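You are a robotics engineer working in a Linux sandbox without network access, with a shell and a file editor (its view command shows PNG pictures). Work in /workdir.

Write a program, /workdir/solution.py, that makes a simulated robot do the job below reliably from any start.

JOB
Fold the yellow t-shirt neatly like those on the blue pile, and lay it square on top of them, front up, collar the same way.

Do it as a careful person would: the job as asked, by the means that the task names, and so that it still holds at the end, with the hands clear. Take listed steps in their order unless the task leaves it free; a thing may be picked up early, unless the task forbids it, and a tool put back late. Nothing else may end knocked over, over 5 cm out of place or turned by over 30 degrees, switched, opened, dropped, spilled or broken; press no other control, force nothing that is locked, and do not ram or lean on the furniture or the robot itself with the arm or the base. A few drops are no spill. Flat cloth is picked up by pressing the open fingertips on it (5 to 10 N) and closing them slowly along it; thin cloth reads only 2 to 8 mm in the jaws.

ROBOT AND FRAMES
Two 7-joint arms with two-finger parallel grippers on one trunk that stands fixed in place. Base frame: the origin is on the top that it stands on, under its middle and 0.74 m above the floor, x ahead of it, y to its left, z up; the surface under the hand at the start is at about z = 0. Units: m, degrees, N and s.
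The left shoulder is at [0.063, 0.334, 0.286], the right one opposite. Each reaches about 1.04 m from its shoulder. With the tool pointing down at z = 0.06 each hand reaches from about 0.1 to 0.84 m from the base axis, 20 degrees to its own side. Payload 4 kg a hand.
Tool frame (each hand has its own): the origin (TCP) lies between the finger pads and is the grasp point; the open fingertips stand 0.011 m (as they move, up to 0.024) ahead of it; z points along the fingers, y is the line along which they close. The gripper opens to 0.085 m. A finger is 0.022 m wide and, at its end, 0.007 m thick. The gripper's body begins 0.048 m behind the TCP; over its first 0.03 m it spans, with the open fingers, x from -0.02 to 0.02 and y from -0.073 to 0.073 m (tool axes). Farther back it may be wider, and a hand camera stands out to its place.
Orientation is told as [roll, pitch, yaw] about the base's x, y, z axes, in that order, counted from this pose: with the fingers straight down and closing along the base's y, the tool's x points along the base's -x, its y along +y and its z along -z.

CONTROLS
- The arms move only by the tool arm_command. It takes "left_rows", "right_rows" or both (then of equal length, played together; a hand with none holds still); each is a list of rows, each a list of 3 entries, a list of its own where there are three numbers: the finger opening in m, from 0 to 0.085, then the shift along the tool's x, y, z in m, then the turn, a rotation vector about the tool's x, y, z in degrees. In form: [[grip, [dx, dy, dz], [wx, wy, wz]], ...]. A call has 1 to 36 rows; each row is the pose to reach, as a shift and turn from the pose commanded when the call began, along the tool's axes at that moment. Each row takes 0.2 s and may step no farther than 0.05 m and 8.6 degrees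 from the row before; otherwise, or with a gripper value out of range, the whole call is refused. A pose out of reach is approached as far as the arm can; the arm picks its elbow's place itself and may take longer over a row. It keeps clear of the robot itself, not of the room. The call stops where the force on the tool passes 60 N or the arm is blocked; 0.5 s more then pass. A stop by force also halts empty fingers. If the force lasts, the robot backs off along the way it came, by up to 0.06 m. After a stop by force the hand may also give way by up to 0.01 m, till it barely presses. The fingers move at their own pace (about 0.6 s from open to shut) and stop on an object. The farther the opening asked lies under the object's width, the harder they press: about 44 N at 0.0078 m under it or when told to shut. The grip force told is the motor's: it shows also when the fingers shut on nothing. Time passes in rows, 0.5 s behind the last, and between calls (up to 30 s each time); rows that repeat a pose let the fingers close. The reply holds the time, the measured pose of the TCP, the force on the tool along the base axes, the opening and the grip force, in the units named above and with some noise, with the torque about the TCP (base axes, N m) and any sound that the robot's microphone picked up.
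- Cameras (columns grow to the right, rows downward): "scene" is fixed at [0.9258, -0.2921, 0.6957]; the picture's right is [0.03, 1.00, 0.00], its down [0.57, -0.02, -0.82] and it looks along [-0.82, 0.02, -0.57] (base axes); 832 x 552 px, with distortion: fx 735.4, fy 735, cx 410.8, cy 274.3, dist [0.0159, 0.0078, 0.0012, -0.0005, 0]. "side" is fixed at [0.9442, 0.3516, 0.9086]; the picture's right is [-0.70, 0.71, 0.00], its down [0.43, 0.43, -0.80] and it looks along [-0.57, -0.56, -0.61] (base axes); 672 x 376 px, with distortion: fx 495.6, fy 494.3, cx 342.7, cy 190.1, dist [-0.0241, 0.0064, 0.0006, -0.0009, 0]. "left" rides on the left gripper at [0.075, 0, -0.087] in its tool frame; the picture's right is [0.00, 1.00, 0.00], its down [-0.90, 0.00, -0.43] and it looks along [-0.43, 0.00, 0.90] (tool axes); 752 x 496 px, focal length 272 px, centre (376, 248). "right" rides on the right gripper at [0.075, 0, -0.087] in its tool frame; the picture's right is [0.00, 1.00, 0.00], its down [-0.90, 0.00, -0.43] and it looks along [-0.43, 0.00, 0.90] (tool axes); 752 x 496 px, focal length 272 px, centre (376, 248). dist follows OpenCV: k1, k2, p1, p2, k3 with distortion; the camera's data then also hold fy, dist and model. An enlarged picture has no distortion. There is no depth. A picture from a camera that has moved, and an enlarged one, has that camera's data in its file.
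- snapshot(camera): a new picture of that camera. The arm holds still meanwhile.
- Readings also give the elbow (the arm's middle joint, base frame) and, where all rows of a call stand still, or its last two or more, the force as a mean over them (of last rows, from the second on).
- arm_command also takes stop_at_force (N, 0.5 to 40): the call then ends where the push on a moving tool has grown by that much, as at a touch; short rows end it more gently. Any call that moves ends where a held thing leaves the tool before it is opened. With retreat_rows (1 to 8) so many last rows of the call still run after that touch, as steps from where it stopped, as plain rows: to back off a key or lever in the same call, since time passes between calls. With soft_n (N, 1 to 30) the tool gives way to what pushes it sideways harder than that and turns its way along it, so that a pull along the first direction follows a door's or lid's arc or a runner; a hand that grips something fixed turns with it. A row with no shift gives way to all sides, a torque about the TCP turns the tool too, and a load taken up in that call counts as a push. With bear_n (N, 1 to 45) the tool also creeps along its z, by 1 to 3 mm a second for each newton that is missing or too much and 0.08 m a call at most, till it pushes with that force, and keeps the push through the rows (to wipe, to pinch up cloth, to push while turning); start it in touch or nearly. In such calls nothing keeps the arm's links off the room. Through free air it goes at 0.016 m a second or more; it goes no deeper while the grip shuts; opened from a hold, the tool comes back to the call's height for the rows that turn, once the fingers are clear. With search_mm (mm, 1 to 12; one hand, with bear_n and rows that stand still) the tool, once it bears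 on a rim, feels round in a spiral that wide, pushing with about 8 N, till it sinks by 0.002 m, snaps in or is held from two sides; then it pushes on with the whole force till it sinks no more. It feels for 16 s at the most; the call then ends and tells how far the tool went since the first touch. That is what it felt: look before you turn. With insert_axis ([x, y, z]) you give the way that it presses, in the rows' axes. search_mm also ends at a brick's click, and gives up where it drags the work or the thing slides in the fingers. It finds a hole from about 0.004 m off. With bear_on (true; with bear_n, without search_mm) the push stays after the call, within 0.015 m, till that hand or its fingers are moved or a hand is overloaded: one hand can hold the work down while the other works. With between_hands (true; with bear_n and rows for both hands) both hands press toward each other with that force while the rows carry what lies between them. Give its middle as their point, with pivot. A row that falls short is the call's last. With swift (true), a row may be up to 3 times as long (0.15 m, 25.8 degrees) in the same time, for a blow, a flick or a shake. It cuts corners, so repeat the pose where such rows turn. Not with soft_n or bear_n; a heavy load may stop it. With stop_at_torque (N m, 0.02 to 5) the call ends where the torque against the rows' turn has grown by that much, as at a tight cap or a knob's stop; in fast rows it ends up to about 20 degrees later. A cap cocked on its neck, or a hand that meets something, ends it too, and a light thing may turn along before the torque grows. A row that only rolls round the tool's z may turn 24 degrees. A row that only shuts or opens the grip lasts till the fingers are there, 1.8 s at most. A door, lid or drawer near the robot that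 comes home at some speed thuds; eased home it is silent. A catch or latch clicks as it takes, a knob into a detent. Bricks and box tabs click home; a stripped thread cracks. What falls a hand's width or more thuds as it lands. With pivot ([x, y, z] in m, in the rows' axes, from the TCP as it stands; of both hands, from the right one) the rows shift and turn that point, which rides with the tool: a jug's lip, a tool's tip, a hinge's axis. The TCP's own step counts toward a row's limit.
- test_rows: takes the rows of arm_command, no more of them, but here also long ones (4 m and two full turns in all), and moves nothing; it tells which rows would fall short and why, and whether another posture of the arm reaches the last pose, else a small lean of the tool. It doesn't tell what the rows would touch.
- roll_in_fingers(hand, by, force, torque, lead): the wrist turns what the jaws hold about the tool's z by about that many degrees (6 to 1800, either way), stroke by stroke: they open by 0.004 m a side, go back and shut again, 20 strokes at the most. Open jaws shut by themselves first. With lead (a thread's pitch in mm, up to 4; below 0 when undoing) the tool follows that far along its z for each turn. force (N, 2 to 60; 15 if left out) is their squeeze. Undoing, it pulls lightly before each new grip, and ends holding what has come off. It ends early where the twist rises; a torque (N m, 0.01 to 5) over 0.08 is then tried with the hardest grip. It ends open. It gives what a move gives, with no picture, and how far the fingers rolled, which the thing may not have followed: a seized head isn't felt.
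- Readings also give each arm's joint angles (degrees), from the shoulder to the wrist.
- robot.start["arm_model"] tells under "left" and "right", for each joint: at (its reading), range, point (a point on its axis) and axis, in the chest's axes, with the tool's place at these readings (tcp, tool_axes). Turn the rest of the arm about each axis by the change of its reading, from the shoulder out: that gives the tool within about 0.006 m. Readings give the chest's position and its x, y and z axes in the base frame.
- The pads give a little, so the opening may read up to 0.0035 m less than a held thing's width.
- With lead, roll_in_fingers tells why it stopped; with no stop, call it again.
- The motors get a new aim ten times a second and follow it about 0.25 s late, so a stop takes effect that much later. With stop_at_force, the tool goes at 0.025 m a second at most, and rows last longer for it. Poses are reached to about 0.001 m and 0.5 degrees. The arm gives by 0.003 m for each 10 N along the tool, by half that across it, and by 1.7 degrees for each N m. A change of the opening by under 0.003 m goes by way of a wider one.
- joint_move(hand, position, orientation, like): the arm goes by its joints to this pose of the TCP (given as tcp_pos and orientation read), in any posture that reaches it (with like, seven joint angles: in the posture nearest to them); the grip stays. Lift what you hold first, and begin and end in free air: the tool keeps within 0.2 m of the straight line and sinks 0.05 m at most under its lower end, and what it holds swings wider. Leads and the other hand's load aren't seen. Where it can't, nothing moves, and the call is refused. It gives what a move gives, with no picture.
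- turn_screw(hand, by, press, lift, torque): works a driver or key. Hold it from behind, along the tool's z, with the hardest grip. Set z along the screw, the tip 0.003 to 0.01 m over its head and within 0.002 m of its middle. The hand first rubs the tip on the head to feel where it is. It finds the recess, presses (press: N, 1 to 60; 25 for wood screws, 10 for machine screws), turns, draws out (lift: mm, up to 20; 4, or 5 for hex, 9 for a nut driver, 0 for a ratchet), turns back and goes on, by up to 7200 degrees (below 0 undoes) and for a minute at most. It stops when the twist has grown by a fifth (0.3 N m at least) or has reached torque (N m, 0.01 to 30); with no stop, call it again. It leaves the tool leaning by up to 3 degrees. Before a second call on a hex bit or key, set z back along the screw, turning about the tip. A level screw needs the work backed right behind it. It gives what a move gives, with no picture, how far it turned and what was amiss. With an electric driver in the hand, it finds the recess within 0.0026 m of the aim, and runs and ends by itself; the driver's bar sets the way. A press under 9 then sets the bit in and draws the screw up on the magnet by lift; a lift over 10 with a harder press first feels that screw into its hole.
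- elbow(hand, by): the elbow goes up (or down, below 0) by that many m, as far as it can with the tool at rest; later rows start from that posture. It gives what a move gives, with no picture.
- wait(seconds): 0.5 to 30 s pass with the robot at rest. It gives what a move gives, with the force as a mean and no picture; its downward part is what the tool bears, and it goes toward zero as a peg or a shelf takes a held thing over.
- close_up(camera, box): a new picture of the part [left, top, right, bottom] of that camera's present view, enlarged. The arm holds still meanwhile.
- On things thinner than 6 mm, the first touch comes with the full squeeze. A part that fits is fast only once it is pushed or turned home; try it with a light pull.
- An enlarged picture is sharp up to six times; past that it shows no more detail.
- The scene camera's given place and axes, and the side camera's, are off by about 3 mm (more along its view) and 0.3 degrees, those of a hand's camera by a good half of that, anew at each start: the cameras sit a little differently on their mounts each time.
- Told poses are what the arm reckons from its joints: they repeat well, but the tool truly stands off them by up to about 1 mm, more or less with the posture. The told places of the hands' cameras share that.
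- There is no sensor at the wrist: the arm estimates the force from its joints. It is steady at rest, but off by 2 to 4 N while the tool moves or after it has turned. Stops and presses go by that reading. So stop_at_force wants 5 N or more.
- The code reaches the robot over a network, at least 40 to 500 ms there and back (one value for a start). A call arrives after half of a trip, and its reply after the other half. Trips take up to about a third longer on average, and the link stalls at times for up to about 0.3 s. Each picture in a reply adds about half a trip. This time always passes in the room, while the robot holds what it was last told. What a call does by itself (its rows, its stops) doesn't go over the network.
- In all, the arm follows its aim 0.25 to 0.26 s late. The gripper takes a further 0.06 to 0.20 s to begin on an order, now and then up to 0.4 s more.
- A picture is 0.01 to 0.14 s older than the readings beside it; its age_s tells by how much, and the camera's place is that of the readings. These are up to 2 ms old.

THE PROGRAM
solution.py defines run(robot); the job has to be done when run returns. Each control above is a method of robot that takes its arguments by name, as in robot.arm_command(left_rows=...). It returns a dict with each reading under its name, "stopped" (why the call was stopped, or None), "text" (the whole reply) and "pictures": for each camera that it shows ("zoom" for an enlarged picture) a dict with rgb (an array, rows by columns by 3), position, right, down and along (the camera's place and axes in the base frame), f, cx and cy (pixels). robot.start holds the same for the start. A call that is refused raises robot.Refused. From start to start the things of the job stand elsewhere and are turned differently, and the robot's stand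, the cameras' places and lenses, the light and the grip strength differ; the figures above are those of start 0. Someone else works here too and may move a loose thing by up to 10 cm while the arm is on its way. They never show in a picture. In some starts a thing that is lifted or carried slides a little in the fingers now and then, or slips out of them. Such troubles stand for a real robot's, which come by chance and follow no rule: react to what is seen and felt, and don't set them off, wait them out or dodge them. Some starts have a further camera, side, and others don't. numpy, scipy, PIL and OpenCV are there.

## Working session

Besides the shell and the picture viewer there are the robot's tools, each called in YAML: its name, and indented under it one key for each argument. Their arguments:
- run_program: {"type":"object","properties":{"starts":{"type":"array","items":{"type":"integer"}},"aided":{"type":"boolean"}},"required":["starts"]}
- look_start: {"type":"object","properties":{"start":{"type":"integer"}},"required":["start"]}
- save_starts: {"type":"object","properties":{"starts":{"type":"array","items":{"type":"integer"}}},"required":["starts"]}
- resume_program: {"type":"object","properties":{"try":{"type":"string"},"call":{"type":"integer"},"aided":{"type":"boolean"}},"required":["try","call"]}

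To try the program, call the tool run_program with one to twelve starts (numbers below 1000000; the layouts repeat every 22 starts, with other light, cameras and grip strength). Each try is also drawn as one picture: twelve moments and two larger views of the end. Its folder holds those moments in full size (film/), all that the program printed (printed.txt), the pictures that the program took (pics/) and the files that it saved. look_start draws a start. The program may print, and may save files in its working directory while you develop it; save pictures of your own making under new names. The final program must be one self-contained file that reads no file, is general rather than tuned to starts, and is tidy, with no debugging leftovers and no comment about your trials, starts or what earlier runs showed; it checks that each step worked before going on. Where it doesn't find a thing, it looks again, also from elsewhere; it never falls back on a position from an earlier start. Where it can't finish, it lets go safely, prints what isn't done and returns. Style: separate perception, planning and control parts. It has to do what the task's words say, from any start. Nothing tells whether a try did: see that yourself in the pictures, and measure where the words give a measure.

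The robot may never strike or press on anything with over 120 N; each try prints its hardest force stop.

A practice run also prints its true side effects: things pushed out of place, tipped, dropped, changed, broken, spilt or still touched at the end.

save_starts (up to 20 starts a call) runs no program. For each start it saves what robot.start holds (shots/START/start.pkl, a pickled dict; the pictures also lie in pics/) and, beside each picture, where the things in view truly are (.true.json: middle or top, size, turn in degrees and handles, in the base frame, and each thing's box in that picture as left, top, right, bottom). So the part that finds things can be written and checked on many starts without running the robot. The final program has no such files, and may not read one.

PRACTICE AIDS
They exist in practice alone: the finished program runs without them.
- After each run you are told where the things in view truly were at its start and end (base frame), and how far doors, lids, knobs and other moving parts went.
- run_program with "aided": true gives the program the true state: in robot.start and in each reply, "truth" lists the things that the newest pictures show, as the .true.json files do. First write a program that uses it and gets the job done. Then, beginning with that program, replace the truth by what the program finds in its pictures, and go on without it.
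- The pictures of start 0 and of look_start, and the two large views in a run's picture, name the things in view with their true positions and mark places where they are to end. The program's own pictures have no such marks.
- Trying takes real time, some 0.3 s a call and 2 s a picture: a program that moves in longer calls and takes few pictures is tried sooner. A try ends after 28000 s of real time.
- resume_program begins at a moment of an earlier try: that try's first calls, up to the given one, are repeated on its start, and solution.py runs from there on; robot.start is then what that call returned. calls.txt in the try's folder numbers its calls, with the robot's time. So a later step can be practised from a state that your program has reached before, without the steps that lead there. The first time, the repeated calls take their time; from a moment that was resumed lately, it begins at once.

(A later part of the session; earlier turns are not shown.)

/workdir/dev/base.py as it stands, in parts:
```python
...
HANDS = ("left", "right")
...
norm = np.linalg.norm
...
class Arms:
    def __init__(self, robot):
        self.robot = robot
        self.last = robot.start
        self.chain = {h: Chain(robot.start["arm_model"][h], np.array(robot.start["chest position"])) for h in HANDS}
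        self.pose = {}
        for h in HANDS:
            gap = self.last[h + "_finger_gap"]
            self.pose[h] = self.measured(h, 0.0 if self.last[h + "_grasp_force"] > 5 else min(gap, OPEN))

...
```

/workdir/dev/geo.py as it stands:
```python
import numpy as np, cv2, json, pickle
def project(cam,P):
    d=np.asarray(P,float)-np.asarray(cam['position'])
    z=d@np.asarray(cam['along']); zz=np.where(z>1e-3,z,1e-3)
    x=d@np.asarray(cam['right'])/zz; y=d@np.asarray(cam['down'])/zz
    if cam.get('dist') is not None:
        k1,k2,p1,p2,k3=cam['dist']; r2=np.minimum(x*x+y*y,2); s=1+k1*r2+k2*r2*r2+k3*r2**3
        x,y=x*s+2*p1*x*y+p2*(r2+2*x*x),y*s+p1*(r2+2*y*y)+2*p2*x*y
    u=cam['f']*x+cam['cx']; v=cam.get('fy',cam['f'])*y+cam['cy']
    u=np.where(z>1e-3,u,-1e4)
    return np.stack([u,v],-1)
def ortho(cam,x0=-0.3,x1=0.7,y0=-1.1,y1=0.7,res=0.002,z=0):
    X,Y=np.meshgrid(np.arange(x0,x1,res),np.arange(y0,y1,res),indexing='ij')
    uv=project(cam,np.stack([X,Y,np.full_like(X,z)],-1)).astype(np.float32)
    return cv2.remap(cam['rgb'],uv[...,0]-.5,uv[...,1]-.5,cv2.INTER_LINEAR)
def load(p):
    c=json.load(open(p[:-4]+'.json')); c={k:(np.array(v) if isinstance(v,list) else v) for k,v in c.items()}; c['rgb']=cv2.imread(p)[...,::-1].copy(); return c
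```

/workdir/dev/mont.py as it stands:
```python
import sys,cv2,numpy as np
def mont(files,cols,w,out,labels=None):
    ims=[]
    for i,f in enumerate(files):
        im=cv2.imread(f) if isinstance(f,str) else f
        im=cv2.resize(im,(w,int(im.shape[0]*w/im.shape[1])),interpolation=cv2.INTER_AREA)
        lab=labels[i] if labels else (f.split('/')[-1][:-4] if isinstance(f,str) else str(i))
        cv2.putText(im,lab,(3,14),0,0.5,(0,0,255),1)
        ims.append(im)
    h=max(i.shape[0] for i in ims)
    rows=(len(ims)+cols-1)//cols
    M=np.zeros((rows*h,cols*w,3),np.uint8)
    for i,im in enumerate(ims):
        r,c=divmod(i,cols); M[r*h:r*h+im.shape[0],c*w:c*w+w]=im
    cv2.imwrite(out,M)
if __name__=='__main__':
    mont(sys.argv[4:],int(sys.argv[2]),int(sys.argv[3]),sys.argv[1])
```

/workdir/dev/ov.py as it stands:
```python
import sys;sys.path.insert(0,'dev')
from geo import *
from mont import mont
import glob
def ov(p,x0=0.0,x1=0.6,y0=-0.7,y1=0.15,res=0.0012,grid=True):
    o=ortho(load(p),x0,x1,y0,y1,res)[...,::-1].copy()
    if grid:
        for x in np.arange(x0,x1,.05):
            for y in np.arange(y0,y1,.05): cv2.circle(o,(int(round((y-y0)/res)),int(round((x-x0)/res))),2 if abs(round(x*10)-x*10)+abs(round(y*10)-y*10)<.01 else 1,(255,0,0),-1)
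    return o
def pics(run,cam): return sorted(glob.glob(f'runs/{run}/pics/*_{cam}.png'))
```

View /workdir/dev/m.png

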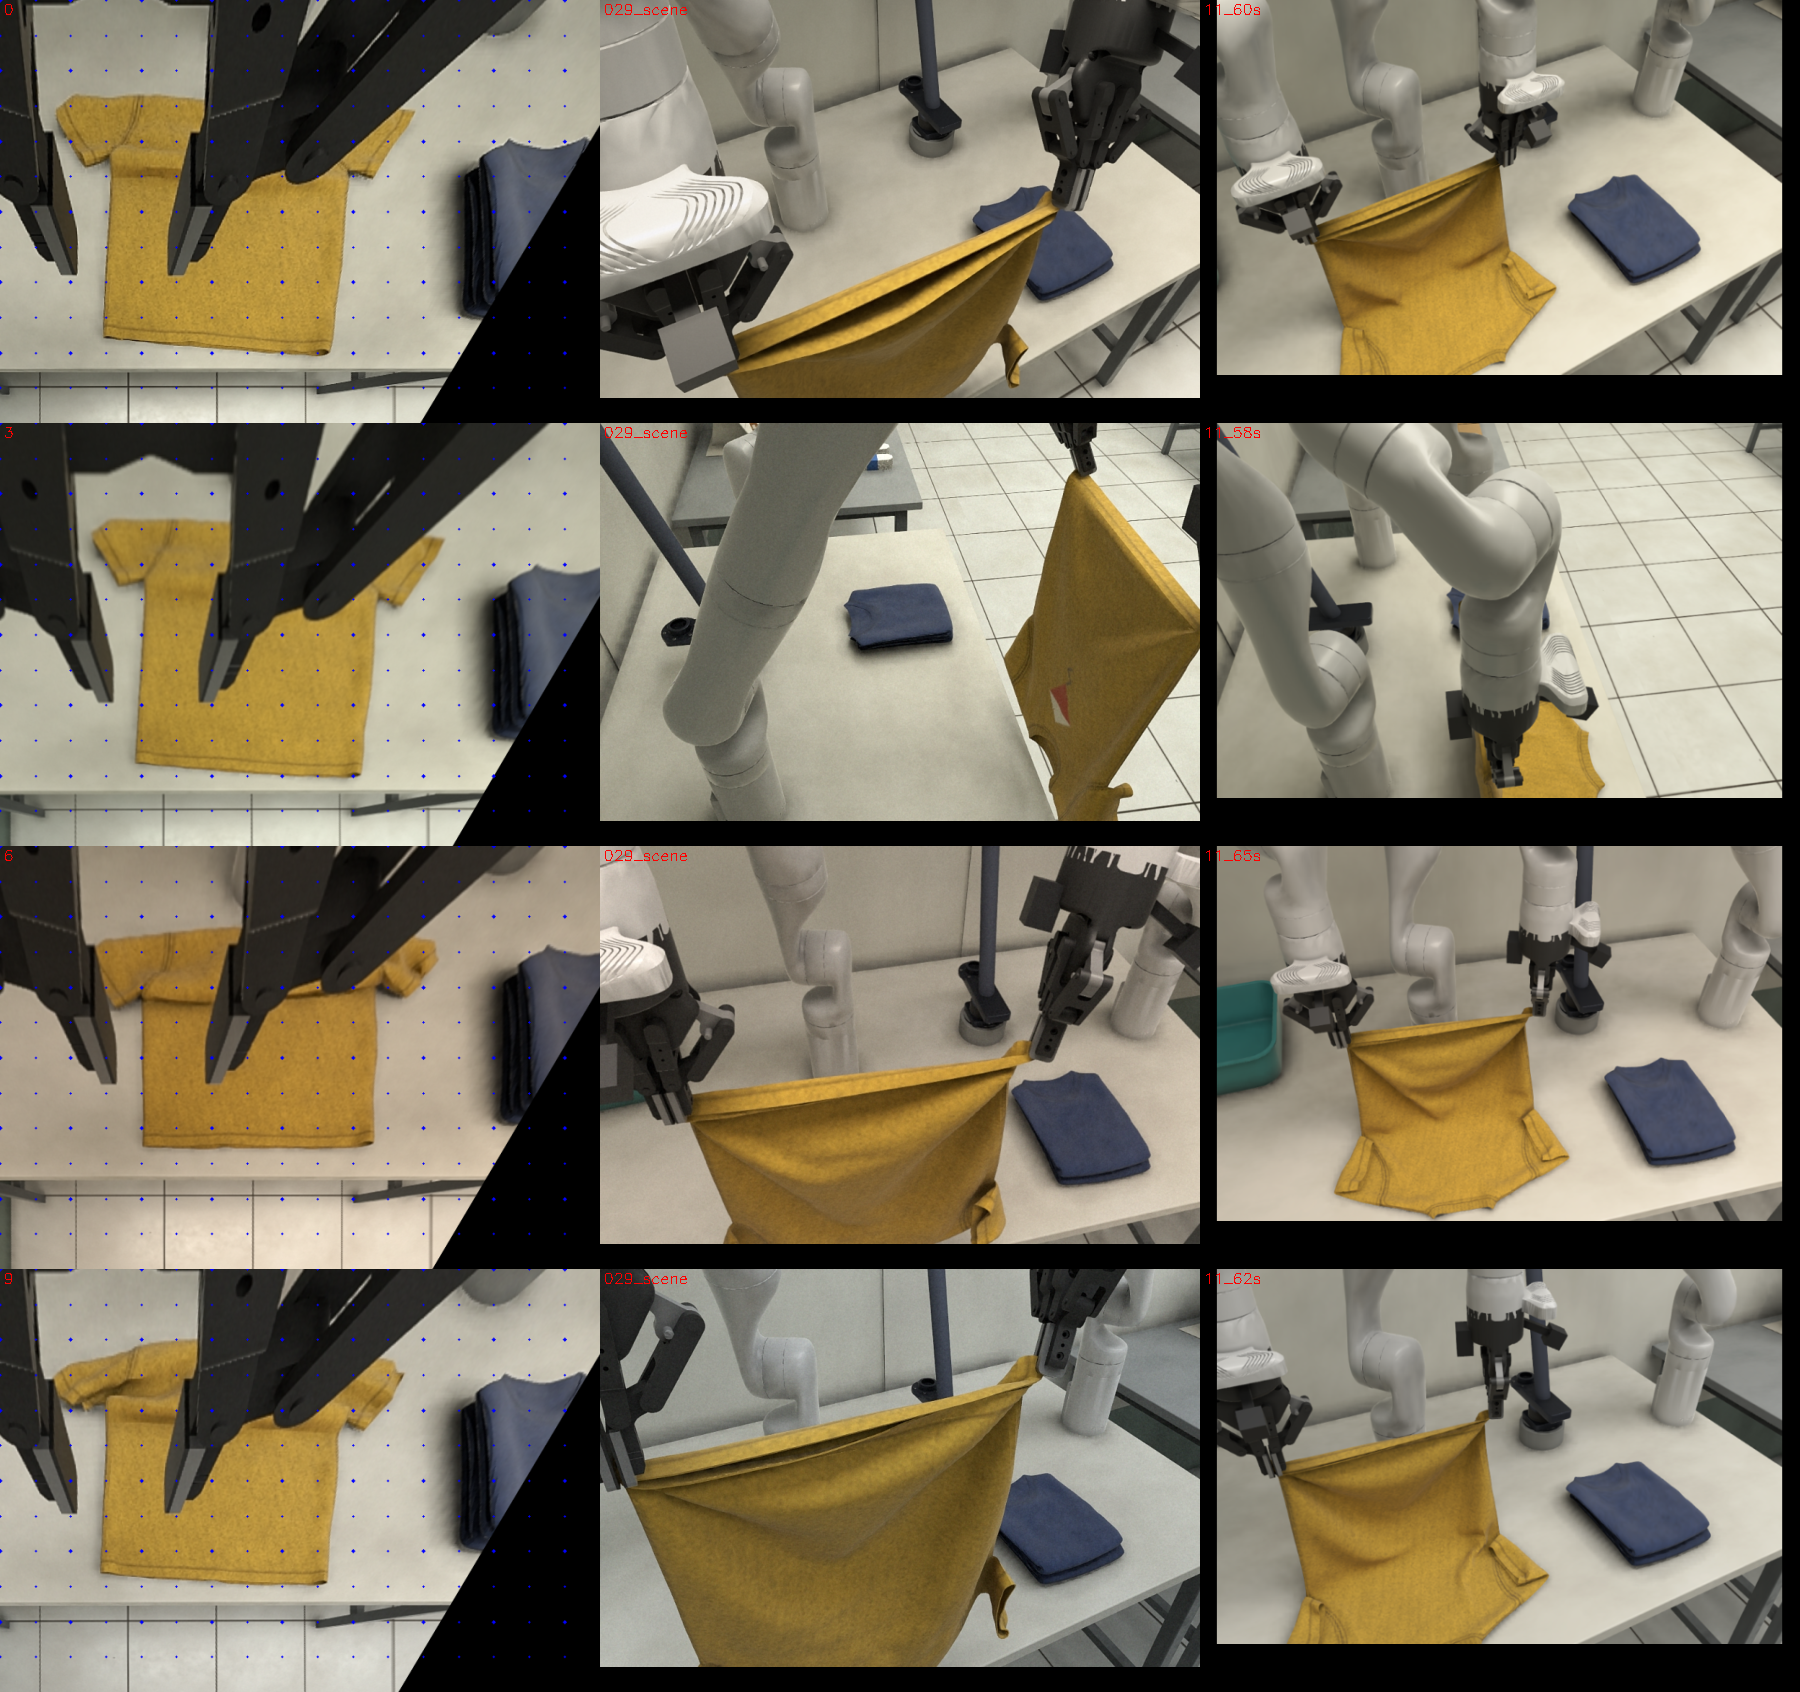

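```bash
cd /workdir && rm -f dev/m.png; python3 -c "
exec(open('dev/ov.py').read())
ims=[]
for s in (0,2,3,7):
    r=pics(f'005_start{s}','left'); ims+=[r[2], pics(f'005_start{s}','side')[-2],pics(f'005_start{s}','side')[-1], sorted(glob.glob(f'runs/005_start{s}/film/*'))[-1]]
mont(ims,4,490,'dev/m.png')"
```

```text
(no output)
```

View /workdir/dev/m.png

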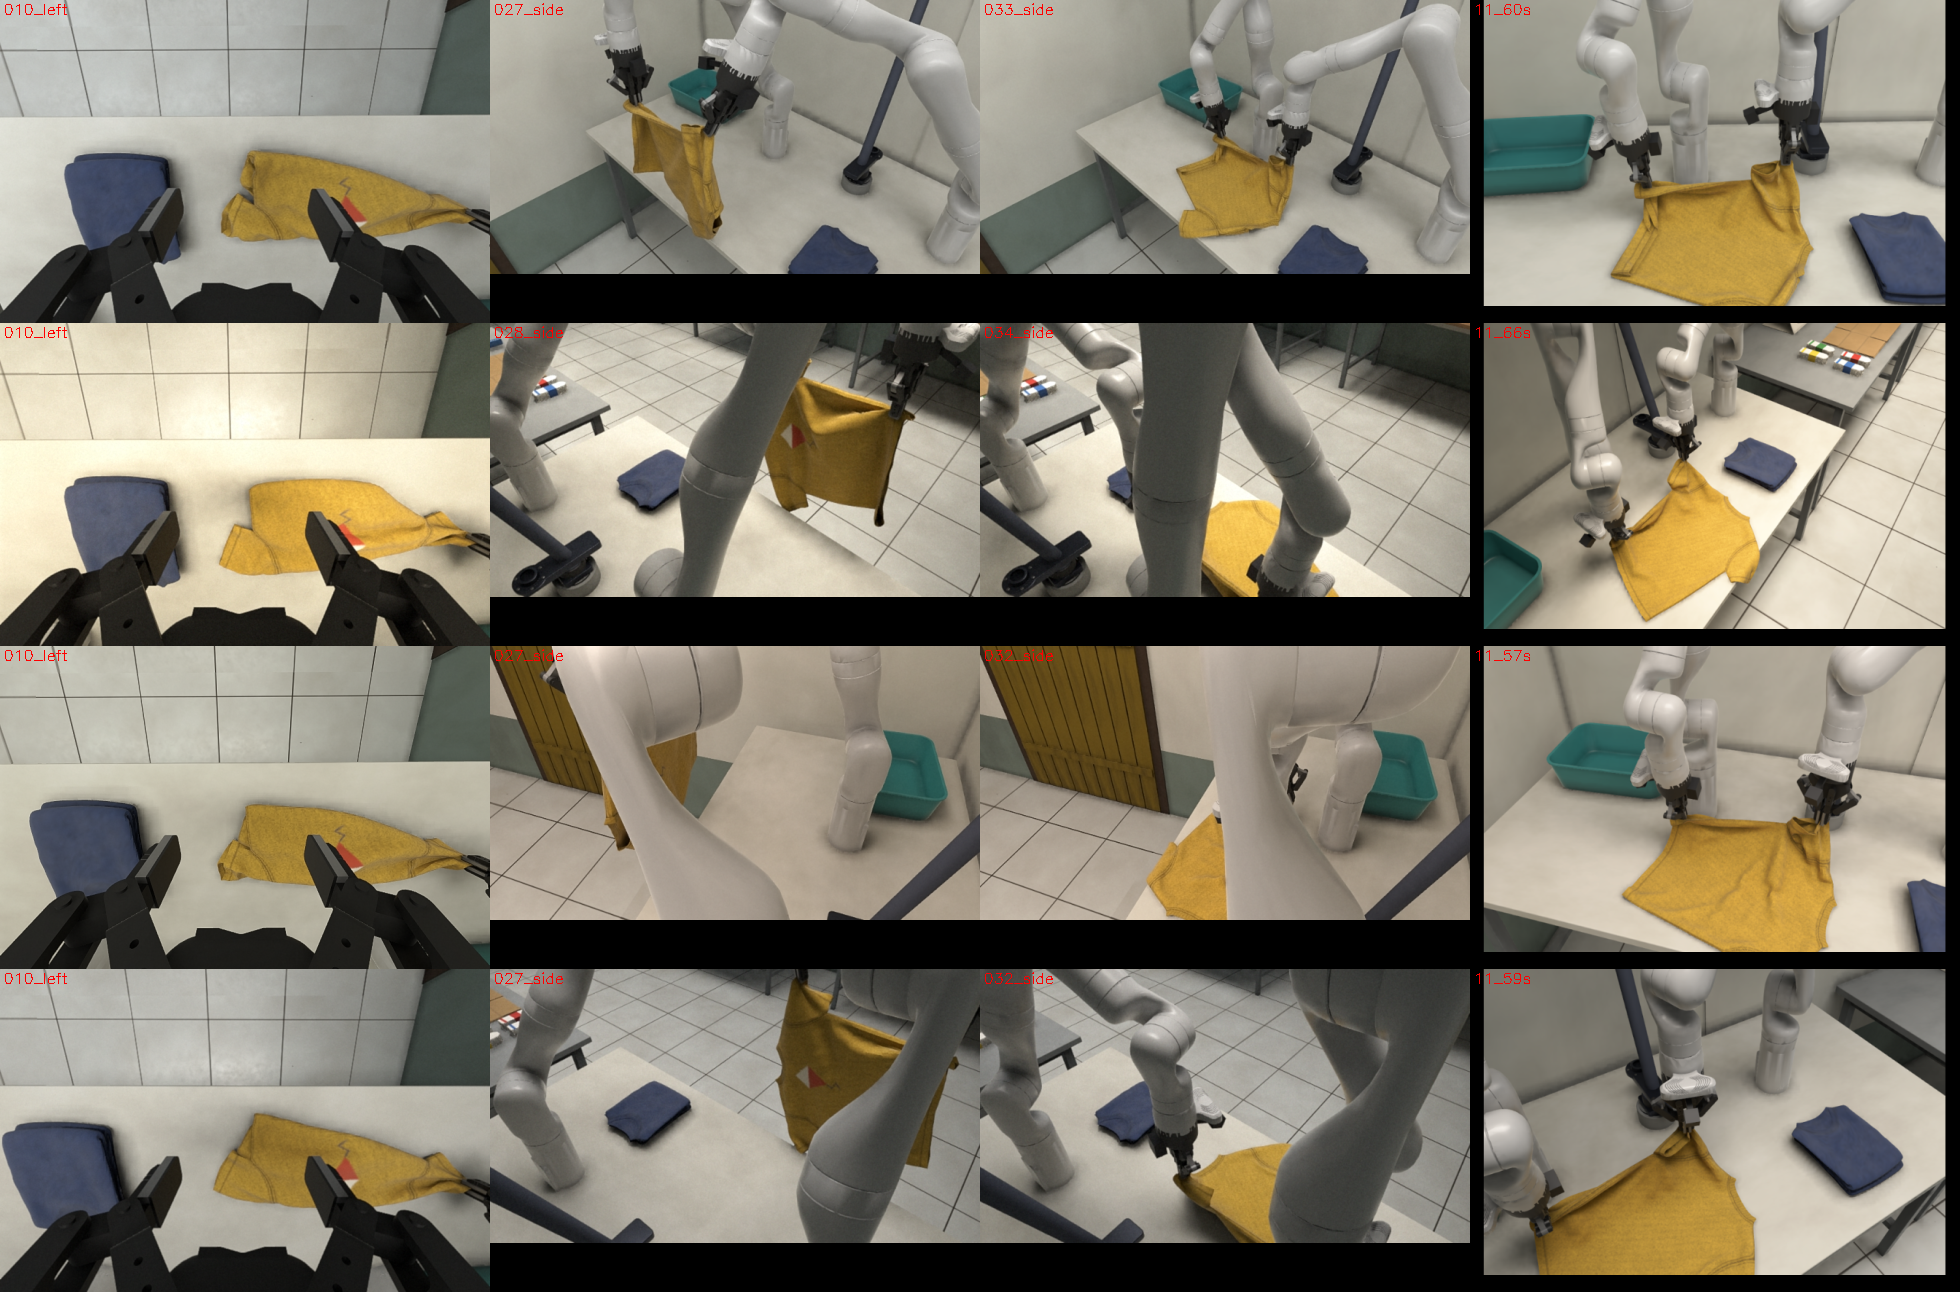

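```bash
cd /workdir && mkdir -p src && cat > src/a_head.py <<'E'
"""Fold the yellow t-shirt like those on the blue pile and lay it on top of them."""
from dataclasses import dataclass, replace
import time, pickle, traceback  # dev

import cv2
import numpy as np
from numpy.linalg import norm
from scipy import ndimage
from scipy.optimize import least_squares
from scipy.spatial.transform import Rotation

LEFT, RIGHT = HANDS = ("left", "right")

# The cut of the shirt in m, across from its middle line and up from its hem.
HALF_BODY = 0.16
ARMPIT_UP = 0.245
SLEEVE_TIP = (0.245, 0.335)
CUFF = 0.096
LENGTH = 0.445
T0 = time.time()  # dev
def log(*a):  # dev
    with open("log.txt", "a") as f: print(*[np.round(x, 4) if isinstance(x, (np.ndarray, float)) else x for x in a], file=f)  # dev


# ---------------------------------------------------------------------------
# Geometry
# ---------------------------------------------------------------------------

def unit(angle):
    return np.array([np.cos(np.radians(angle)), np.sin(np.radians(angle))])


def heading(vector):
    return np.degrees(np.arctan2(vector[1], vector[0]))


def normal(vector):
    """The vector turned a quarter to the left."""
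    return np.array([-vector[1], vector[0]])


def direction(vector):
    return vector / max(norm(vector), 1e-9)


def at(xy, z):
    return np.array([xy[0], xy[1], z], float)


def nearest_turn(angle, to, period=360.0):
    return to + (angle - to + period / 2) % period - period / 2


def angle_between(a, b):
    return np.degrees(np.arccos(np.clip((np.trace(a.T @ b) - 1) / 2, -1, 1)))


def fit_line(points):
    """A point on the line through the points, its direction along them, and their scatter."""
    fit = cv2.fitLine(np.float32(points * 1000), cv2.DIST_HUBER, 0, 0.01, 0.001).ravel().astype(float)
    way, point = fit[:2], fit[2:] / 1000
    if way @ (points[-1] - points[0]) < 0:
        way = -way
    return point, way, np.sqrt(np.mean(((points - point) @ normal(way)) ** 2))


def crossing(point_a, way_a, point_b, way_b):
    return point_a + way_a * ((point_b - point_a) @ normal(way_b)) / (way_a @ normal(way_b))


E
cat > src/b_see.py <<'E'
# ---------------------------------------------------------------------------
# Perception: pictures and the map of the table
# ---------------------------------------------------------------------------

CELL = 0.002
MAP_ORIGIN = np.array([-0.06, -1.0])
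MAP_SHAPE = (440, 850)
CLOTH_LEVEL = 0.004
FINGERS_IN_PICTURE = np.array([[0, 496], [0, 440], [90, 365], [165, 355], [245, 278], [292, 278], [292, 425],
                               [460, 425], [460, 278], [507, 278], [587, 355], [662, 365], [752, 440], [752, 496]])


def project(picture, points):
    """Pixels of base-frame points in a hand camera's picture."""
    offset = points - picture["position"]
    depth = np.maximum(offset @ picture["along"], 1e-3)
    return np.stack([picture["f"] * (offset @ picture["right"]) / depth + picture["cx"] - 0.5,
                     picture["f"] * (offset @ picture["down"]) / depth + picture["cy"] - 0.5], -1)


def unproject(picture, pixels, z):
    """Where the rays of these pixels meet the level z."""
    slopes = (pixels + 0.5 - [picture["cx"], picture["cy"]]) / picture["f"]
    rays = slopes @ np.array([picture["right"], picture["down"]]) + picture["along"]
    eye = np.asarray(picture["position"])
    return eye[:2] + rays[:, :2] * ((z - eye[2]) / np.minimum(rays[:, 2:], -1e-3))


def map_points(z):
    rows, columns = np.indices(MAP_SHAPE, np.float32)
    return np.dstack([MAP_ORIGIN[0] + CELL * rows, MAP_ORIGIN[1] + CELL * columns, np.full(MAP_SHAPE, z)])


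def clear_of_fingers(picture):
    return cv2.fillPoly(np.ones(picture["rgb"].shape[:2], np.uint8), [FINGERS_IN_PICTURE], 0)


def balanced(picture):
    """The picture's colours relative to the pale table and floor."""
    rgb = cv2.GaussianBlur(np.float32(picture["rgb"]), (0, 0), 0.7) + 4
    sample = rgb[::4, ::4].reshape(-1, 3)
    pale = sample[(sample.min(1) > 0.62 * sample.max(1)) & (sample.min(1) > 70)]
    return rgb / (np.median(pale, axis=0) if len(pale) > 100 else 180)


def yellowness(rgb):
    return (rgb[..., 0] - rgb[..., 2]) / (rgb[..., 0] + 0.1)


def blueness(rgb):
    return (rgb[..., 2] - np.maximum(rgb[..., 0], rgb[..., 1])) / (rgb[..., 2] + 0.03)


def largest_patch(mask):
    """The largest connected part of a mask with its holes filled, and that part's border."""
    mask = cv2.morphologyEx(np.uint8(mask), cv2.MORPH_OPEN, np.ones((3, 3), np.uint8))
    borders = cv2.findContours(mask, cv2.RETR_EXTERNAL, cv2.CHAIN_APPROX_NONE)[0]
    if not borders:
        return mask > 0, np.zeros((0, 2), int)
    border = max(borders, key=cv2.contourArea)
    return cv2.drawContours(np.zeros_like(mask), [border], 0, 1, -1) > 0, border[:, 0]


class TopView:
    """A hand camera's picture redrawn as a map of one level: rows run along x, columns along y."""

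    def __init__(self, picture, z=CLOTH_LEVEL):
        pixels = np.float32(project(picture, map_points(z)))
        self.seen = cv2.remap(clear_of_fingers(picture), pixels, None, cv2.INTER_NEAREST) > 0
        self.rgb = cv2.remap(np.float32(balanced(picture)), pixels, None, cv2.INTER_LINEAR,
                             borderMode=cv2.BORDER_REPLICATE)
        self.yellow = self.seen & (yellowness(self.rgb) > 0.33)
        self.red = self.yellow & (self.rgb[..., 1] < 0.5 * self.rgb[..., 0])


def sample(image, points):
    """Values of a map at base-frame points."""
    cells = (np.asarray(points) - MAP_ORIGIN) / CELL
    return ndimage.map_coordinates(image, np.moveaxis(cells, -1, 0), output=np.float32, order=1)


def patch_points(origin, way_a, span_a, way_b, span_b, pitch=0.004):
    a, b = np.meshgrid(np.arange(*span_a, pitch), np.arange(*span_b, pitch), indexing="ij")
    return origin + a[..., None] * way_a + b[..., None] * way_b


def find_table_edge(picture):
    """The x of the table's front edge: the nearest long break in its plain top. None if there is none."""
    view = TopView(picture, 0.0)
    plain = view.seen & (view.rgb.min(2) > 0.45) & (np.abs(yellowness(view.rgb)) < 0.2)
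    plain = ndimage.binary_erosion(ndimage.binary_closing(plain, iterations=3), iterations=6)
    smooth = cv2.blur(np.log(view.rgb), (25, 2))
    change = np.abs(np.roll(smooth, -2, 0) - np.roll(smooth, 1, 0)).max(2)
    width = plain.sum(1)
    share = ((change > 0.022) & plain).sum(1) / np.maximum(width, 120)
    strength = (np.minimum(change, 0.2) * plain).sum(1) / np.maximum(width, 120)
    x = MAP_ORIGIN[0] + CELL * np.arange(MAP_SHAPE[0])
    rows = np.flatnonzero((share > 0.35) & (x > 0.3))
    if not len(rows):
        return None
    return x[rows[0] + np.argmax(strength[rows[0]:rows[0] + 4])]


# ---------------------------------------------------------------------------
# Perception: the shirt
# ---------------------------------------------------------------------------

@dataclass
class Side:
    """One side of the shirt lying flat: its hem corner and the ways to the collar and off the cloth."""
    corner: np.ndarray
    up: np.ndarray
    out: np.ndarray

    def point(self, across, up):
        return self.corner + (across - HALF_BODY) * self.out + up * self.up

    def coordinates(self, points):
        return (points - self.corner) @ self.out + HALF_BODY, (points - self.corner) @ self.up


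@dataclass
class Cuff:
    """The end of a sleeve: its outer corner, the way along it from there, and the way off the cloth."""
    tip: np.ndarray
    along: np.ndarray
    out: np.ndarray
    score: float


class Cloth:
    """The shirt's silhouette in a top view. Its outline runs anticlockwise, a point for each cell."""

    def __init__(self, view):
        self.view = view
        self.mask, border = largest_patch(view.yellow)
        self.area = self.mask.sum() * CELL ** 2
        self.found = self.area > 0.004
        if not self.found:
            return
        self.centre = MAP_ORIGIN + CELL * np.argwhere(self.mask).mean(0)
        self.whole = (ndimage.binary_dilation(self.mask, iterations=2) & ~view.seen).sum() < 15
        self.print_shows = (view.red & self.mask).sum() * CELL ** 2 > 2e-4
        points = MAP_ORIGIN + CELL * ndimage.gaussian_filter1d(border[:, ::-1] * 1.0, 1.0, axis=0, mode="wrap")
        if cv2.contourArea(np.float32(points), True) < 0:
            points = points[::-1]
        run = np.r_[0, np.cumsum(norm(np.diff(points, axis=0), axis=1))]
        self.outline = np.column_stack([np.interp(np.arange(0, run[-1], CELL), run, part) for part in points.T])

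    def stretch(self, index, start, end):
        """The outline from start to end, both counted in m from the point with this index."""
        steps = np.arange(round(start / CELL), round(end / CELL), 1 if end > start else -1)
        return self.outline[(index + steps) % len(self.outline)]

    def bends(self, leg):
        """How sharply the outline turns at each point, in degrees; corners count up, notches down."""
        count = round(leg / CELL)
        before = self.outline - np.roll(self.outline, count, 0)
        after = np.roll(self.outline, -count, 0) - self.outline
        return nearest_turn(heading(after.T) - heading(before.T), 0)

    def corners(self, leg, least):
        bends = self.bends(leg)
        peaks = bends == ndimage.maximum_filter1d(bends, 2 * round(leg / CELL) + 1, mode="wrap")
        return np.flatnonzero(peaks & (bends > least))

    def cover(self, origin, way_a, span_a, way_b, span_b):
        """The share of a rectangle that the cloth covers."""
        return sample(self.mask, patch_points(origin, way_a, span_a, way_b, span_b)).mean()

    def farthest_from(self, point):
        return self.outline[np.argmax(norm(self.outline - point, axis=1))]


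def stitch_contrast(cloth, start, end, out):
    """How clearly a dark line of stitches runs just inside this edge of the cloth."""
    points = patch_points(start, -out, (0.002, 0.028), direction(end - start), (0.012, norm(end - start) - 0.012), 0.001)
    shade = np.log(sample(cloth.view.rgb[..., 0], points))
    dips = np.minimum(shade[:-8], shade[8:]) - shade[4:-4]
    return np.median(ndimage.maximum_filter1d(ndimage.uniform_filter1d(dips, 12, axis=1), 3, axis=0), axis=1).max()


def find_cuffs(cloth):
    """Sleeve ends on the outline, the clearest first: short hemmed edges between two corners."""
    corners, bends = cloth.corners(0.016, 45), cloth.bends(0.016)
    cuffs = []
    for first, second in zip(corners, np.roll(corners, -1)):
        a, b = cloth.outline[first], cloth.outline[second]
        run = (second - first) % len(cloth.outline) * CELL
        if not 0.7 * CUFF < norm(b - a) < 1.25 * CUFF or run > 1.2 * norm(b - a):
            continue
        _, way, scatter = fit_line(cloth.stretch(first, 0.008, run - 0.008))
        out = -normal(way)
        score = (min(stitch_contrast(cloth, a, b, out), 0.1) / 0.1 - scatter / 0.005
                 - abs(norm(b - a) - CUFF) / 0.05 - max(0, 75 - min(bends[first], bends[second])) / 40)
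        # A sleeve's upper edge is longer than its lower one, so the tip is the corner farther from a notch.
        notches = np.flatnonzero(bends < -30)
        before = ((first - notches) % len(bends)).min(initial=len(bends))
        after = ((notches - second) % len(bends)).min(initial=len(bends))
        cuffs.append(Cuff(a, way, out, score) if before > after else Cuff(b, -way, out, score))
    return sorted(cuffs, key=lambda cuff: -cuff.score)


def find_square_corners(cloth):
    """Right-angled corners between long straight edges, each read both ways as a hem corner."""
    sides = []
    for index in cloth.corners(0.05, 55):
        point_a, way_a, scatter_a = fit_line(cloth.stretch(index, -0.025, -0.15))
        point_b, way_b, scatter_b = fit_line(cloth.stretch(index, 0.025, 0.15))
        if max(scatter_a, scatter_b) < 0.005 and abs(way_a @ way_b) < 0.35:
            corner = crossing(point_a, way_a, point_b, way_b)
            sides += [Side(corner, way_a, normal(way_a)), Side(corner, way_b, -normal(way_b))]
    return sides


def find_sides(cloth):
    """The sides that lie flat from the hem corner up to a sleeve that stands out."""
    return [side for side in find_square_corners(cloth)
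            if cloth.cover(side.corner, side.out, (-0.14, -0.02), side.up, (0.03, 0.3)) > 0.93
            and cloth.cover(side.corner, side.out, (0.025, 0.07), side.up, (0.0, 0.17)) < 0.05
            and cloth.cover(side.corner, side.out, (0.015, 0.045), side.up, (0.25, 0.34)) > 0.35]


def find_sleeve_tip(cloth, side):
    across, up = side.coordinates(cloth.outline)
    return cloth.outline[np.argmax(np.where((up > 0.2) & (up < 0.42), across + 0.2 * up, -np.inf))]


# ---------------------------------------------------------------------------
# Perception: the pile
# ---------------------------------------------------------------------------

@dataclass
class Box:
    """A folded shirt or a pile of them; up points to the collar."""
    centre: np.ndarray
    up: np.ndarray
    length: float
    width: float
    height: float = 0.0

    def point(self, up, left):
        return self.centre + up * self.up + left * normal(self.up)

    def corners(self):
        return np.array([self.point(a * self.length / 2, b * self.width / 2)
                         for a, b in ((1, 1), (1, -1), (-1, -1), (-1, 1))])


def pile_border(picture):
    """The pixels round the blue pile, or None unless all of it shows."""
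    clear = clear_of_fingers(picture)
    blue = cv2.morphologyEx(np.uint8(blueness(balanced(picture)) > 0.17), cv2.MORPH_OPEN, np.ones((3, 3))) & clear
    best, best_area = None, 0.02
    for border in cv2.findContours(blue, cv2.RETR_EXTERNAL, cv2.CHAIN_APPROX_NONE)[0]:
        ground = np.float32(unproject(picture, border[:, 0], 0.0))
        area = cv2.contourArea(ground)
        if best_area < area < 0.2 and area > 0.75 * np.prod(cv2.minAreaRect(ground)[1]):
            best, best_area = border[:, 0], area
    inner = ndimage.binary_erosion(clear, iterations=2)
    return best if best is not None and inner[best[:, 1], best[:, 0]].all() else None


def bounding_box(points, up):
    """The rectangle round the points whose up is nearest to the given way."""
    angle = cv2.minAreaRect(np.float32(points * 1000))[2]
    up = unit(nearest_turn(angle, heading(up), 90))
    axes = np.array([up, normal(up)])
    low, high = (points @ axes.T).min(0), (points @ axes.T).max(0)
    return Box((low + high) / 2 @ axes, up, *(high - low))


def collar_notch(points, box):
    """How far the outline falls back between the collar's two points at the box's upper end."""
    up, left = (points - box.centre) @ box.up, (points - box.centre) @ normal(box.up)

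    def reach(low, high):
        return up[(left > low) & (left < high)].max(initial=0.0)

    return (reach(0.03, 0.075) + reach(-0.075, -0.03)) / 2 - reach(-0.012, 0.012)


def find_pile(picture, height):
    """The top of the pile in a picture taken from about above it, or None."""
    border = pile_border(picture)
    if border is None:
        return None
    points = unproject(picture, border, height)
    box = max((bounding_box(points, unit(angle)) for angle in (0, 90, 180, 270)),
              key=lambda option: (option.length > option.width, collar_notch(points, option)))
    return replace(box, height=height)


def measure_pile(pictures):
    """The block that best fits the pile's silhouettes in pictures from different places, or None."""
    shown = [(picture, border) for picture in pictures if (border := pile_border(picture)) is not None]
    if len(shown) < 2:
        return None
    guess = find_pile(shown[-1][0], 0.03)
    ways = np.array([guess.up, -guess.up, normal(guess.up), -normal(guess.up)]).T

    def block(values):
        return Box(values[:2], guess.up, *values[2:])

    def misfit(values):
        box = block(values)
        corners = np.array([at(corner, z) for corner in box.corners() for z in (0.0, box.height)])
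        return np.concatenate([(unproject(picture, project(picture, corners), 0.0) @ ways).max(0)
                               - (unproject(picture, border, 0.0) @ ways).max(0) for picture, border in shown])

    start = np.r_[guess.centre, guess.length, guess.width, guess.height]
    return block(least_squares(misfit, start, loss="soft_l1", f_scale=0.003, x_scale=0.01).x)


E
cat > dev/t.py <<'E'
exec(open('dev/ov.py').read()); gproject=project
exec(open('src/a_head.py').read()+open('src/b_see.py').read())
np.set_printoptions(precision=3,suppress=True)
ims=[]
def px(p): return tuple(int(round(v)) for v in ((p-MAP_ORIGIN)/CELL*3+1)[::-1])
for s in (0,2,3,7,11,12,13,20):
    r=load(pics(f'005_start{s}','right')[1]); l=load(pics(f'005_start{s}','left')[1])
    t=time.time(); v=TopView(r); c=Cloth(v); cf=find_cuffs(c); t=time.time()-t
    print(s,'%.2f'%t,'edge',find_table_edge(r),find_table_edge(l),c.whole,round(c.area,4),[(k.tip,round(heading(k.out)),round(k.score,2)) for k in cf])
    print('   ',measure_pile([r,l]),find_pile(l,0.04))
    o=cv2.resize(np.uint8(np.clip(v.rgb[...,::-1]*200,0,255)),None,fx=3,fy=3,interpolation=cv2.INTER_CUBIC)
    for p in c.outline[::2]: cv2.circle(o,px(p),1,(255,0,0),-1)
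    for k in cf[:1]: cv2.circle(o,px(k.tip),5,(0,0,255),1); cv2.line(o,px(k.tip),px(k.tip+.03*k.out),(0,0,255))
    x,y=px(c.centre); ims.append(o[y-220:y+220,x-220:x+220].copy())
mont(ims,4,400,'dev/m.png')
for s in range(40):
    d=pickle.load(open(f'shots/{s}/start.pkl','rb'))
    print(s,[None if (e:=find_table_edge(d['pictures'][h])) is None else round(float(e),3) for h in HANDS],end='; ')
E
python3 dev/t.py 2>&1 | sed 's/np.float64//g; s/array//g' | sed -E 's/([0-9]\.[0-9]{3})[0-9]+/\1/g'
```

```text
0 0.05 edge 0.516 0.522 False 0.029 [(([ 0.328, -0.354]), -42, (-0.71)), (([ 0.199, -0.163]), 161, (-1.19))]
    None Box(centre=([0.352, 0.125]), up=([-0.999, -0.033]), length=(0.218), width=(0.177), height=0.04)
2 0.03 edge 0.516 0.52 False 0.028 [(([ 0.398, -0.403]), -63, (0.31)), (([ 0.478, -0.359]), -8, (-1.82)), (([ 0.308, -0.304]), 168, (-2.03))]
    None None
3 0.02 edge 0.468 0.468 False 0.029 [(([ 0.347, -0.198]), -37, (-0.31)), (([ 0.2  , -0.021]), 171, (-0.87))]
    None Box(centre=([0.3  , 0.279]), up=([-0.999, -0.036]), length=(0.221), width=(0.177), height=0.04)
7 0.02 edge 0.516 0.518 False 0.027 [(([ 0.36 , -0.172]), -48, (-0.35)), (([0.246, 0.017]), 167, (-1.1))]
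    None Box(centre=([0.35 , 0.326]), up=([-1.  , -0.02]), length=(0.215), width=(0.175), height=0.04)
11 0.02 edge 0.52 0.52 False 0.027 [(([ 0.329, -0.51 ]), -65, (0.41)), (([ 0.409, -0.373]), 46, (-0.9)), (([ 0.258, -0.311]), 86, (-1.17)), (([ 0.258, -0.311]), 155, (-1.34)), (([ 0.412, -0.468]), -12, (-1.8))]
    None None
12 0.02 edge 0.52 0.52 False 0.027 [(([ 0.425, -0.354]), -49, (-0.19)), (([ 0.493, -0.293]), 4, (-1.76)), (([ 0.318, -0.276]), 173, (-2.23))]
    None None
13 0.02 edge 0.466 0.468 False 0.028 [(([ 0.379, -0.358]), -32, (-0.05)), (([ 0.217, -0.194]), -180, (-0.99))]
    None None
20 0.02 edge 0.472 0.31 False 0.027 [(([ 0.312, -0.485]), -66, (-0.24)), (([ 0.339, -0.288]), 49, (-0.79)), (([ 0.25 , -0.285]), 85, (-1.02)), (([ 0.25 , -0.285]), 149, (-1.1))]
    None Box(centre=([0.301, 0.027]), up=([-0.999, -0.043]), length=(0.221), width=(0.175), height=0.04)
0 [0.52, 0.522]; 1 [0.47, 0.47]; 2 [0.518, 0.52]; 3 [0.468, 0.466]; 4 [0.416, 0.42]; 5 [0.52, 0.518]; 6 [0.516, 0.52]; 7 [0.516, 0.518]; 8 [0.516, 0.52]; 9 [0.468, 0.472]; 10 [0.468, 0.466]; 11 [0.52, 0.518]; 12 [0.518, 0.518]; 13 [0.468, 0.472]; 14 [0.52, 0.518]; 15 [0.468, 0.468]; 16 [0.418, 0.418]; 17 [0.418, 0.424]; 18 [0.468, 0.47]; 19 [0.518, 0.52]; 20 [0.47, 0.468]; 21 [0.466, 0.47]; 22 [0.52, 0.518]; 23 [0.47, 0.472]; 24 [0.52, 0.52]; 25 [0.468, 0.468]; 26 [0.418, 0.422]; 27 [0.52, 0.518]; 28 [0.52, 0.518]; 29 [0.522, 0.522]; 30 [0.518, 0.52]; 31 [0.468, 0.468]; 32 [0.466, 0.472]; 33 [0.52, 0.52]; 34 [0.52, 0.52]; 35 [0.47, 0.47]; 36 [0.518, 0.522]; 37 [0.472, 0.468]; 38 [0.416, 0.42]; 39 [0.418, 0.42]; 
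```

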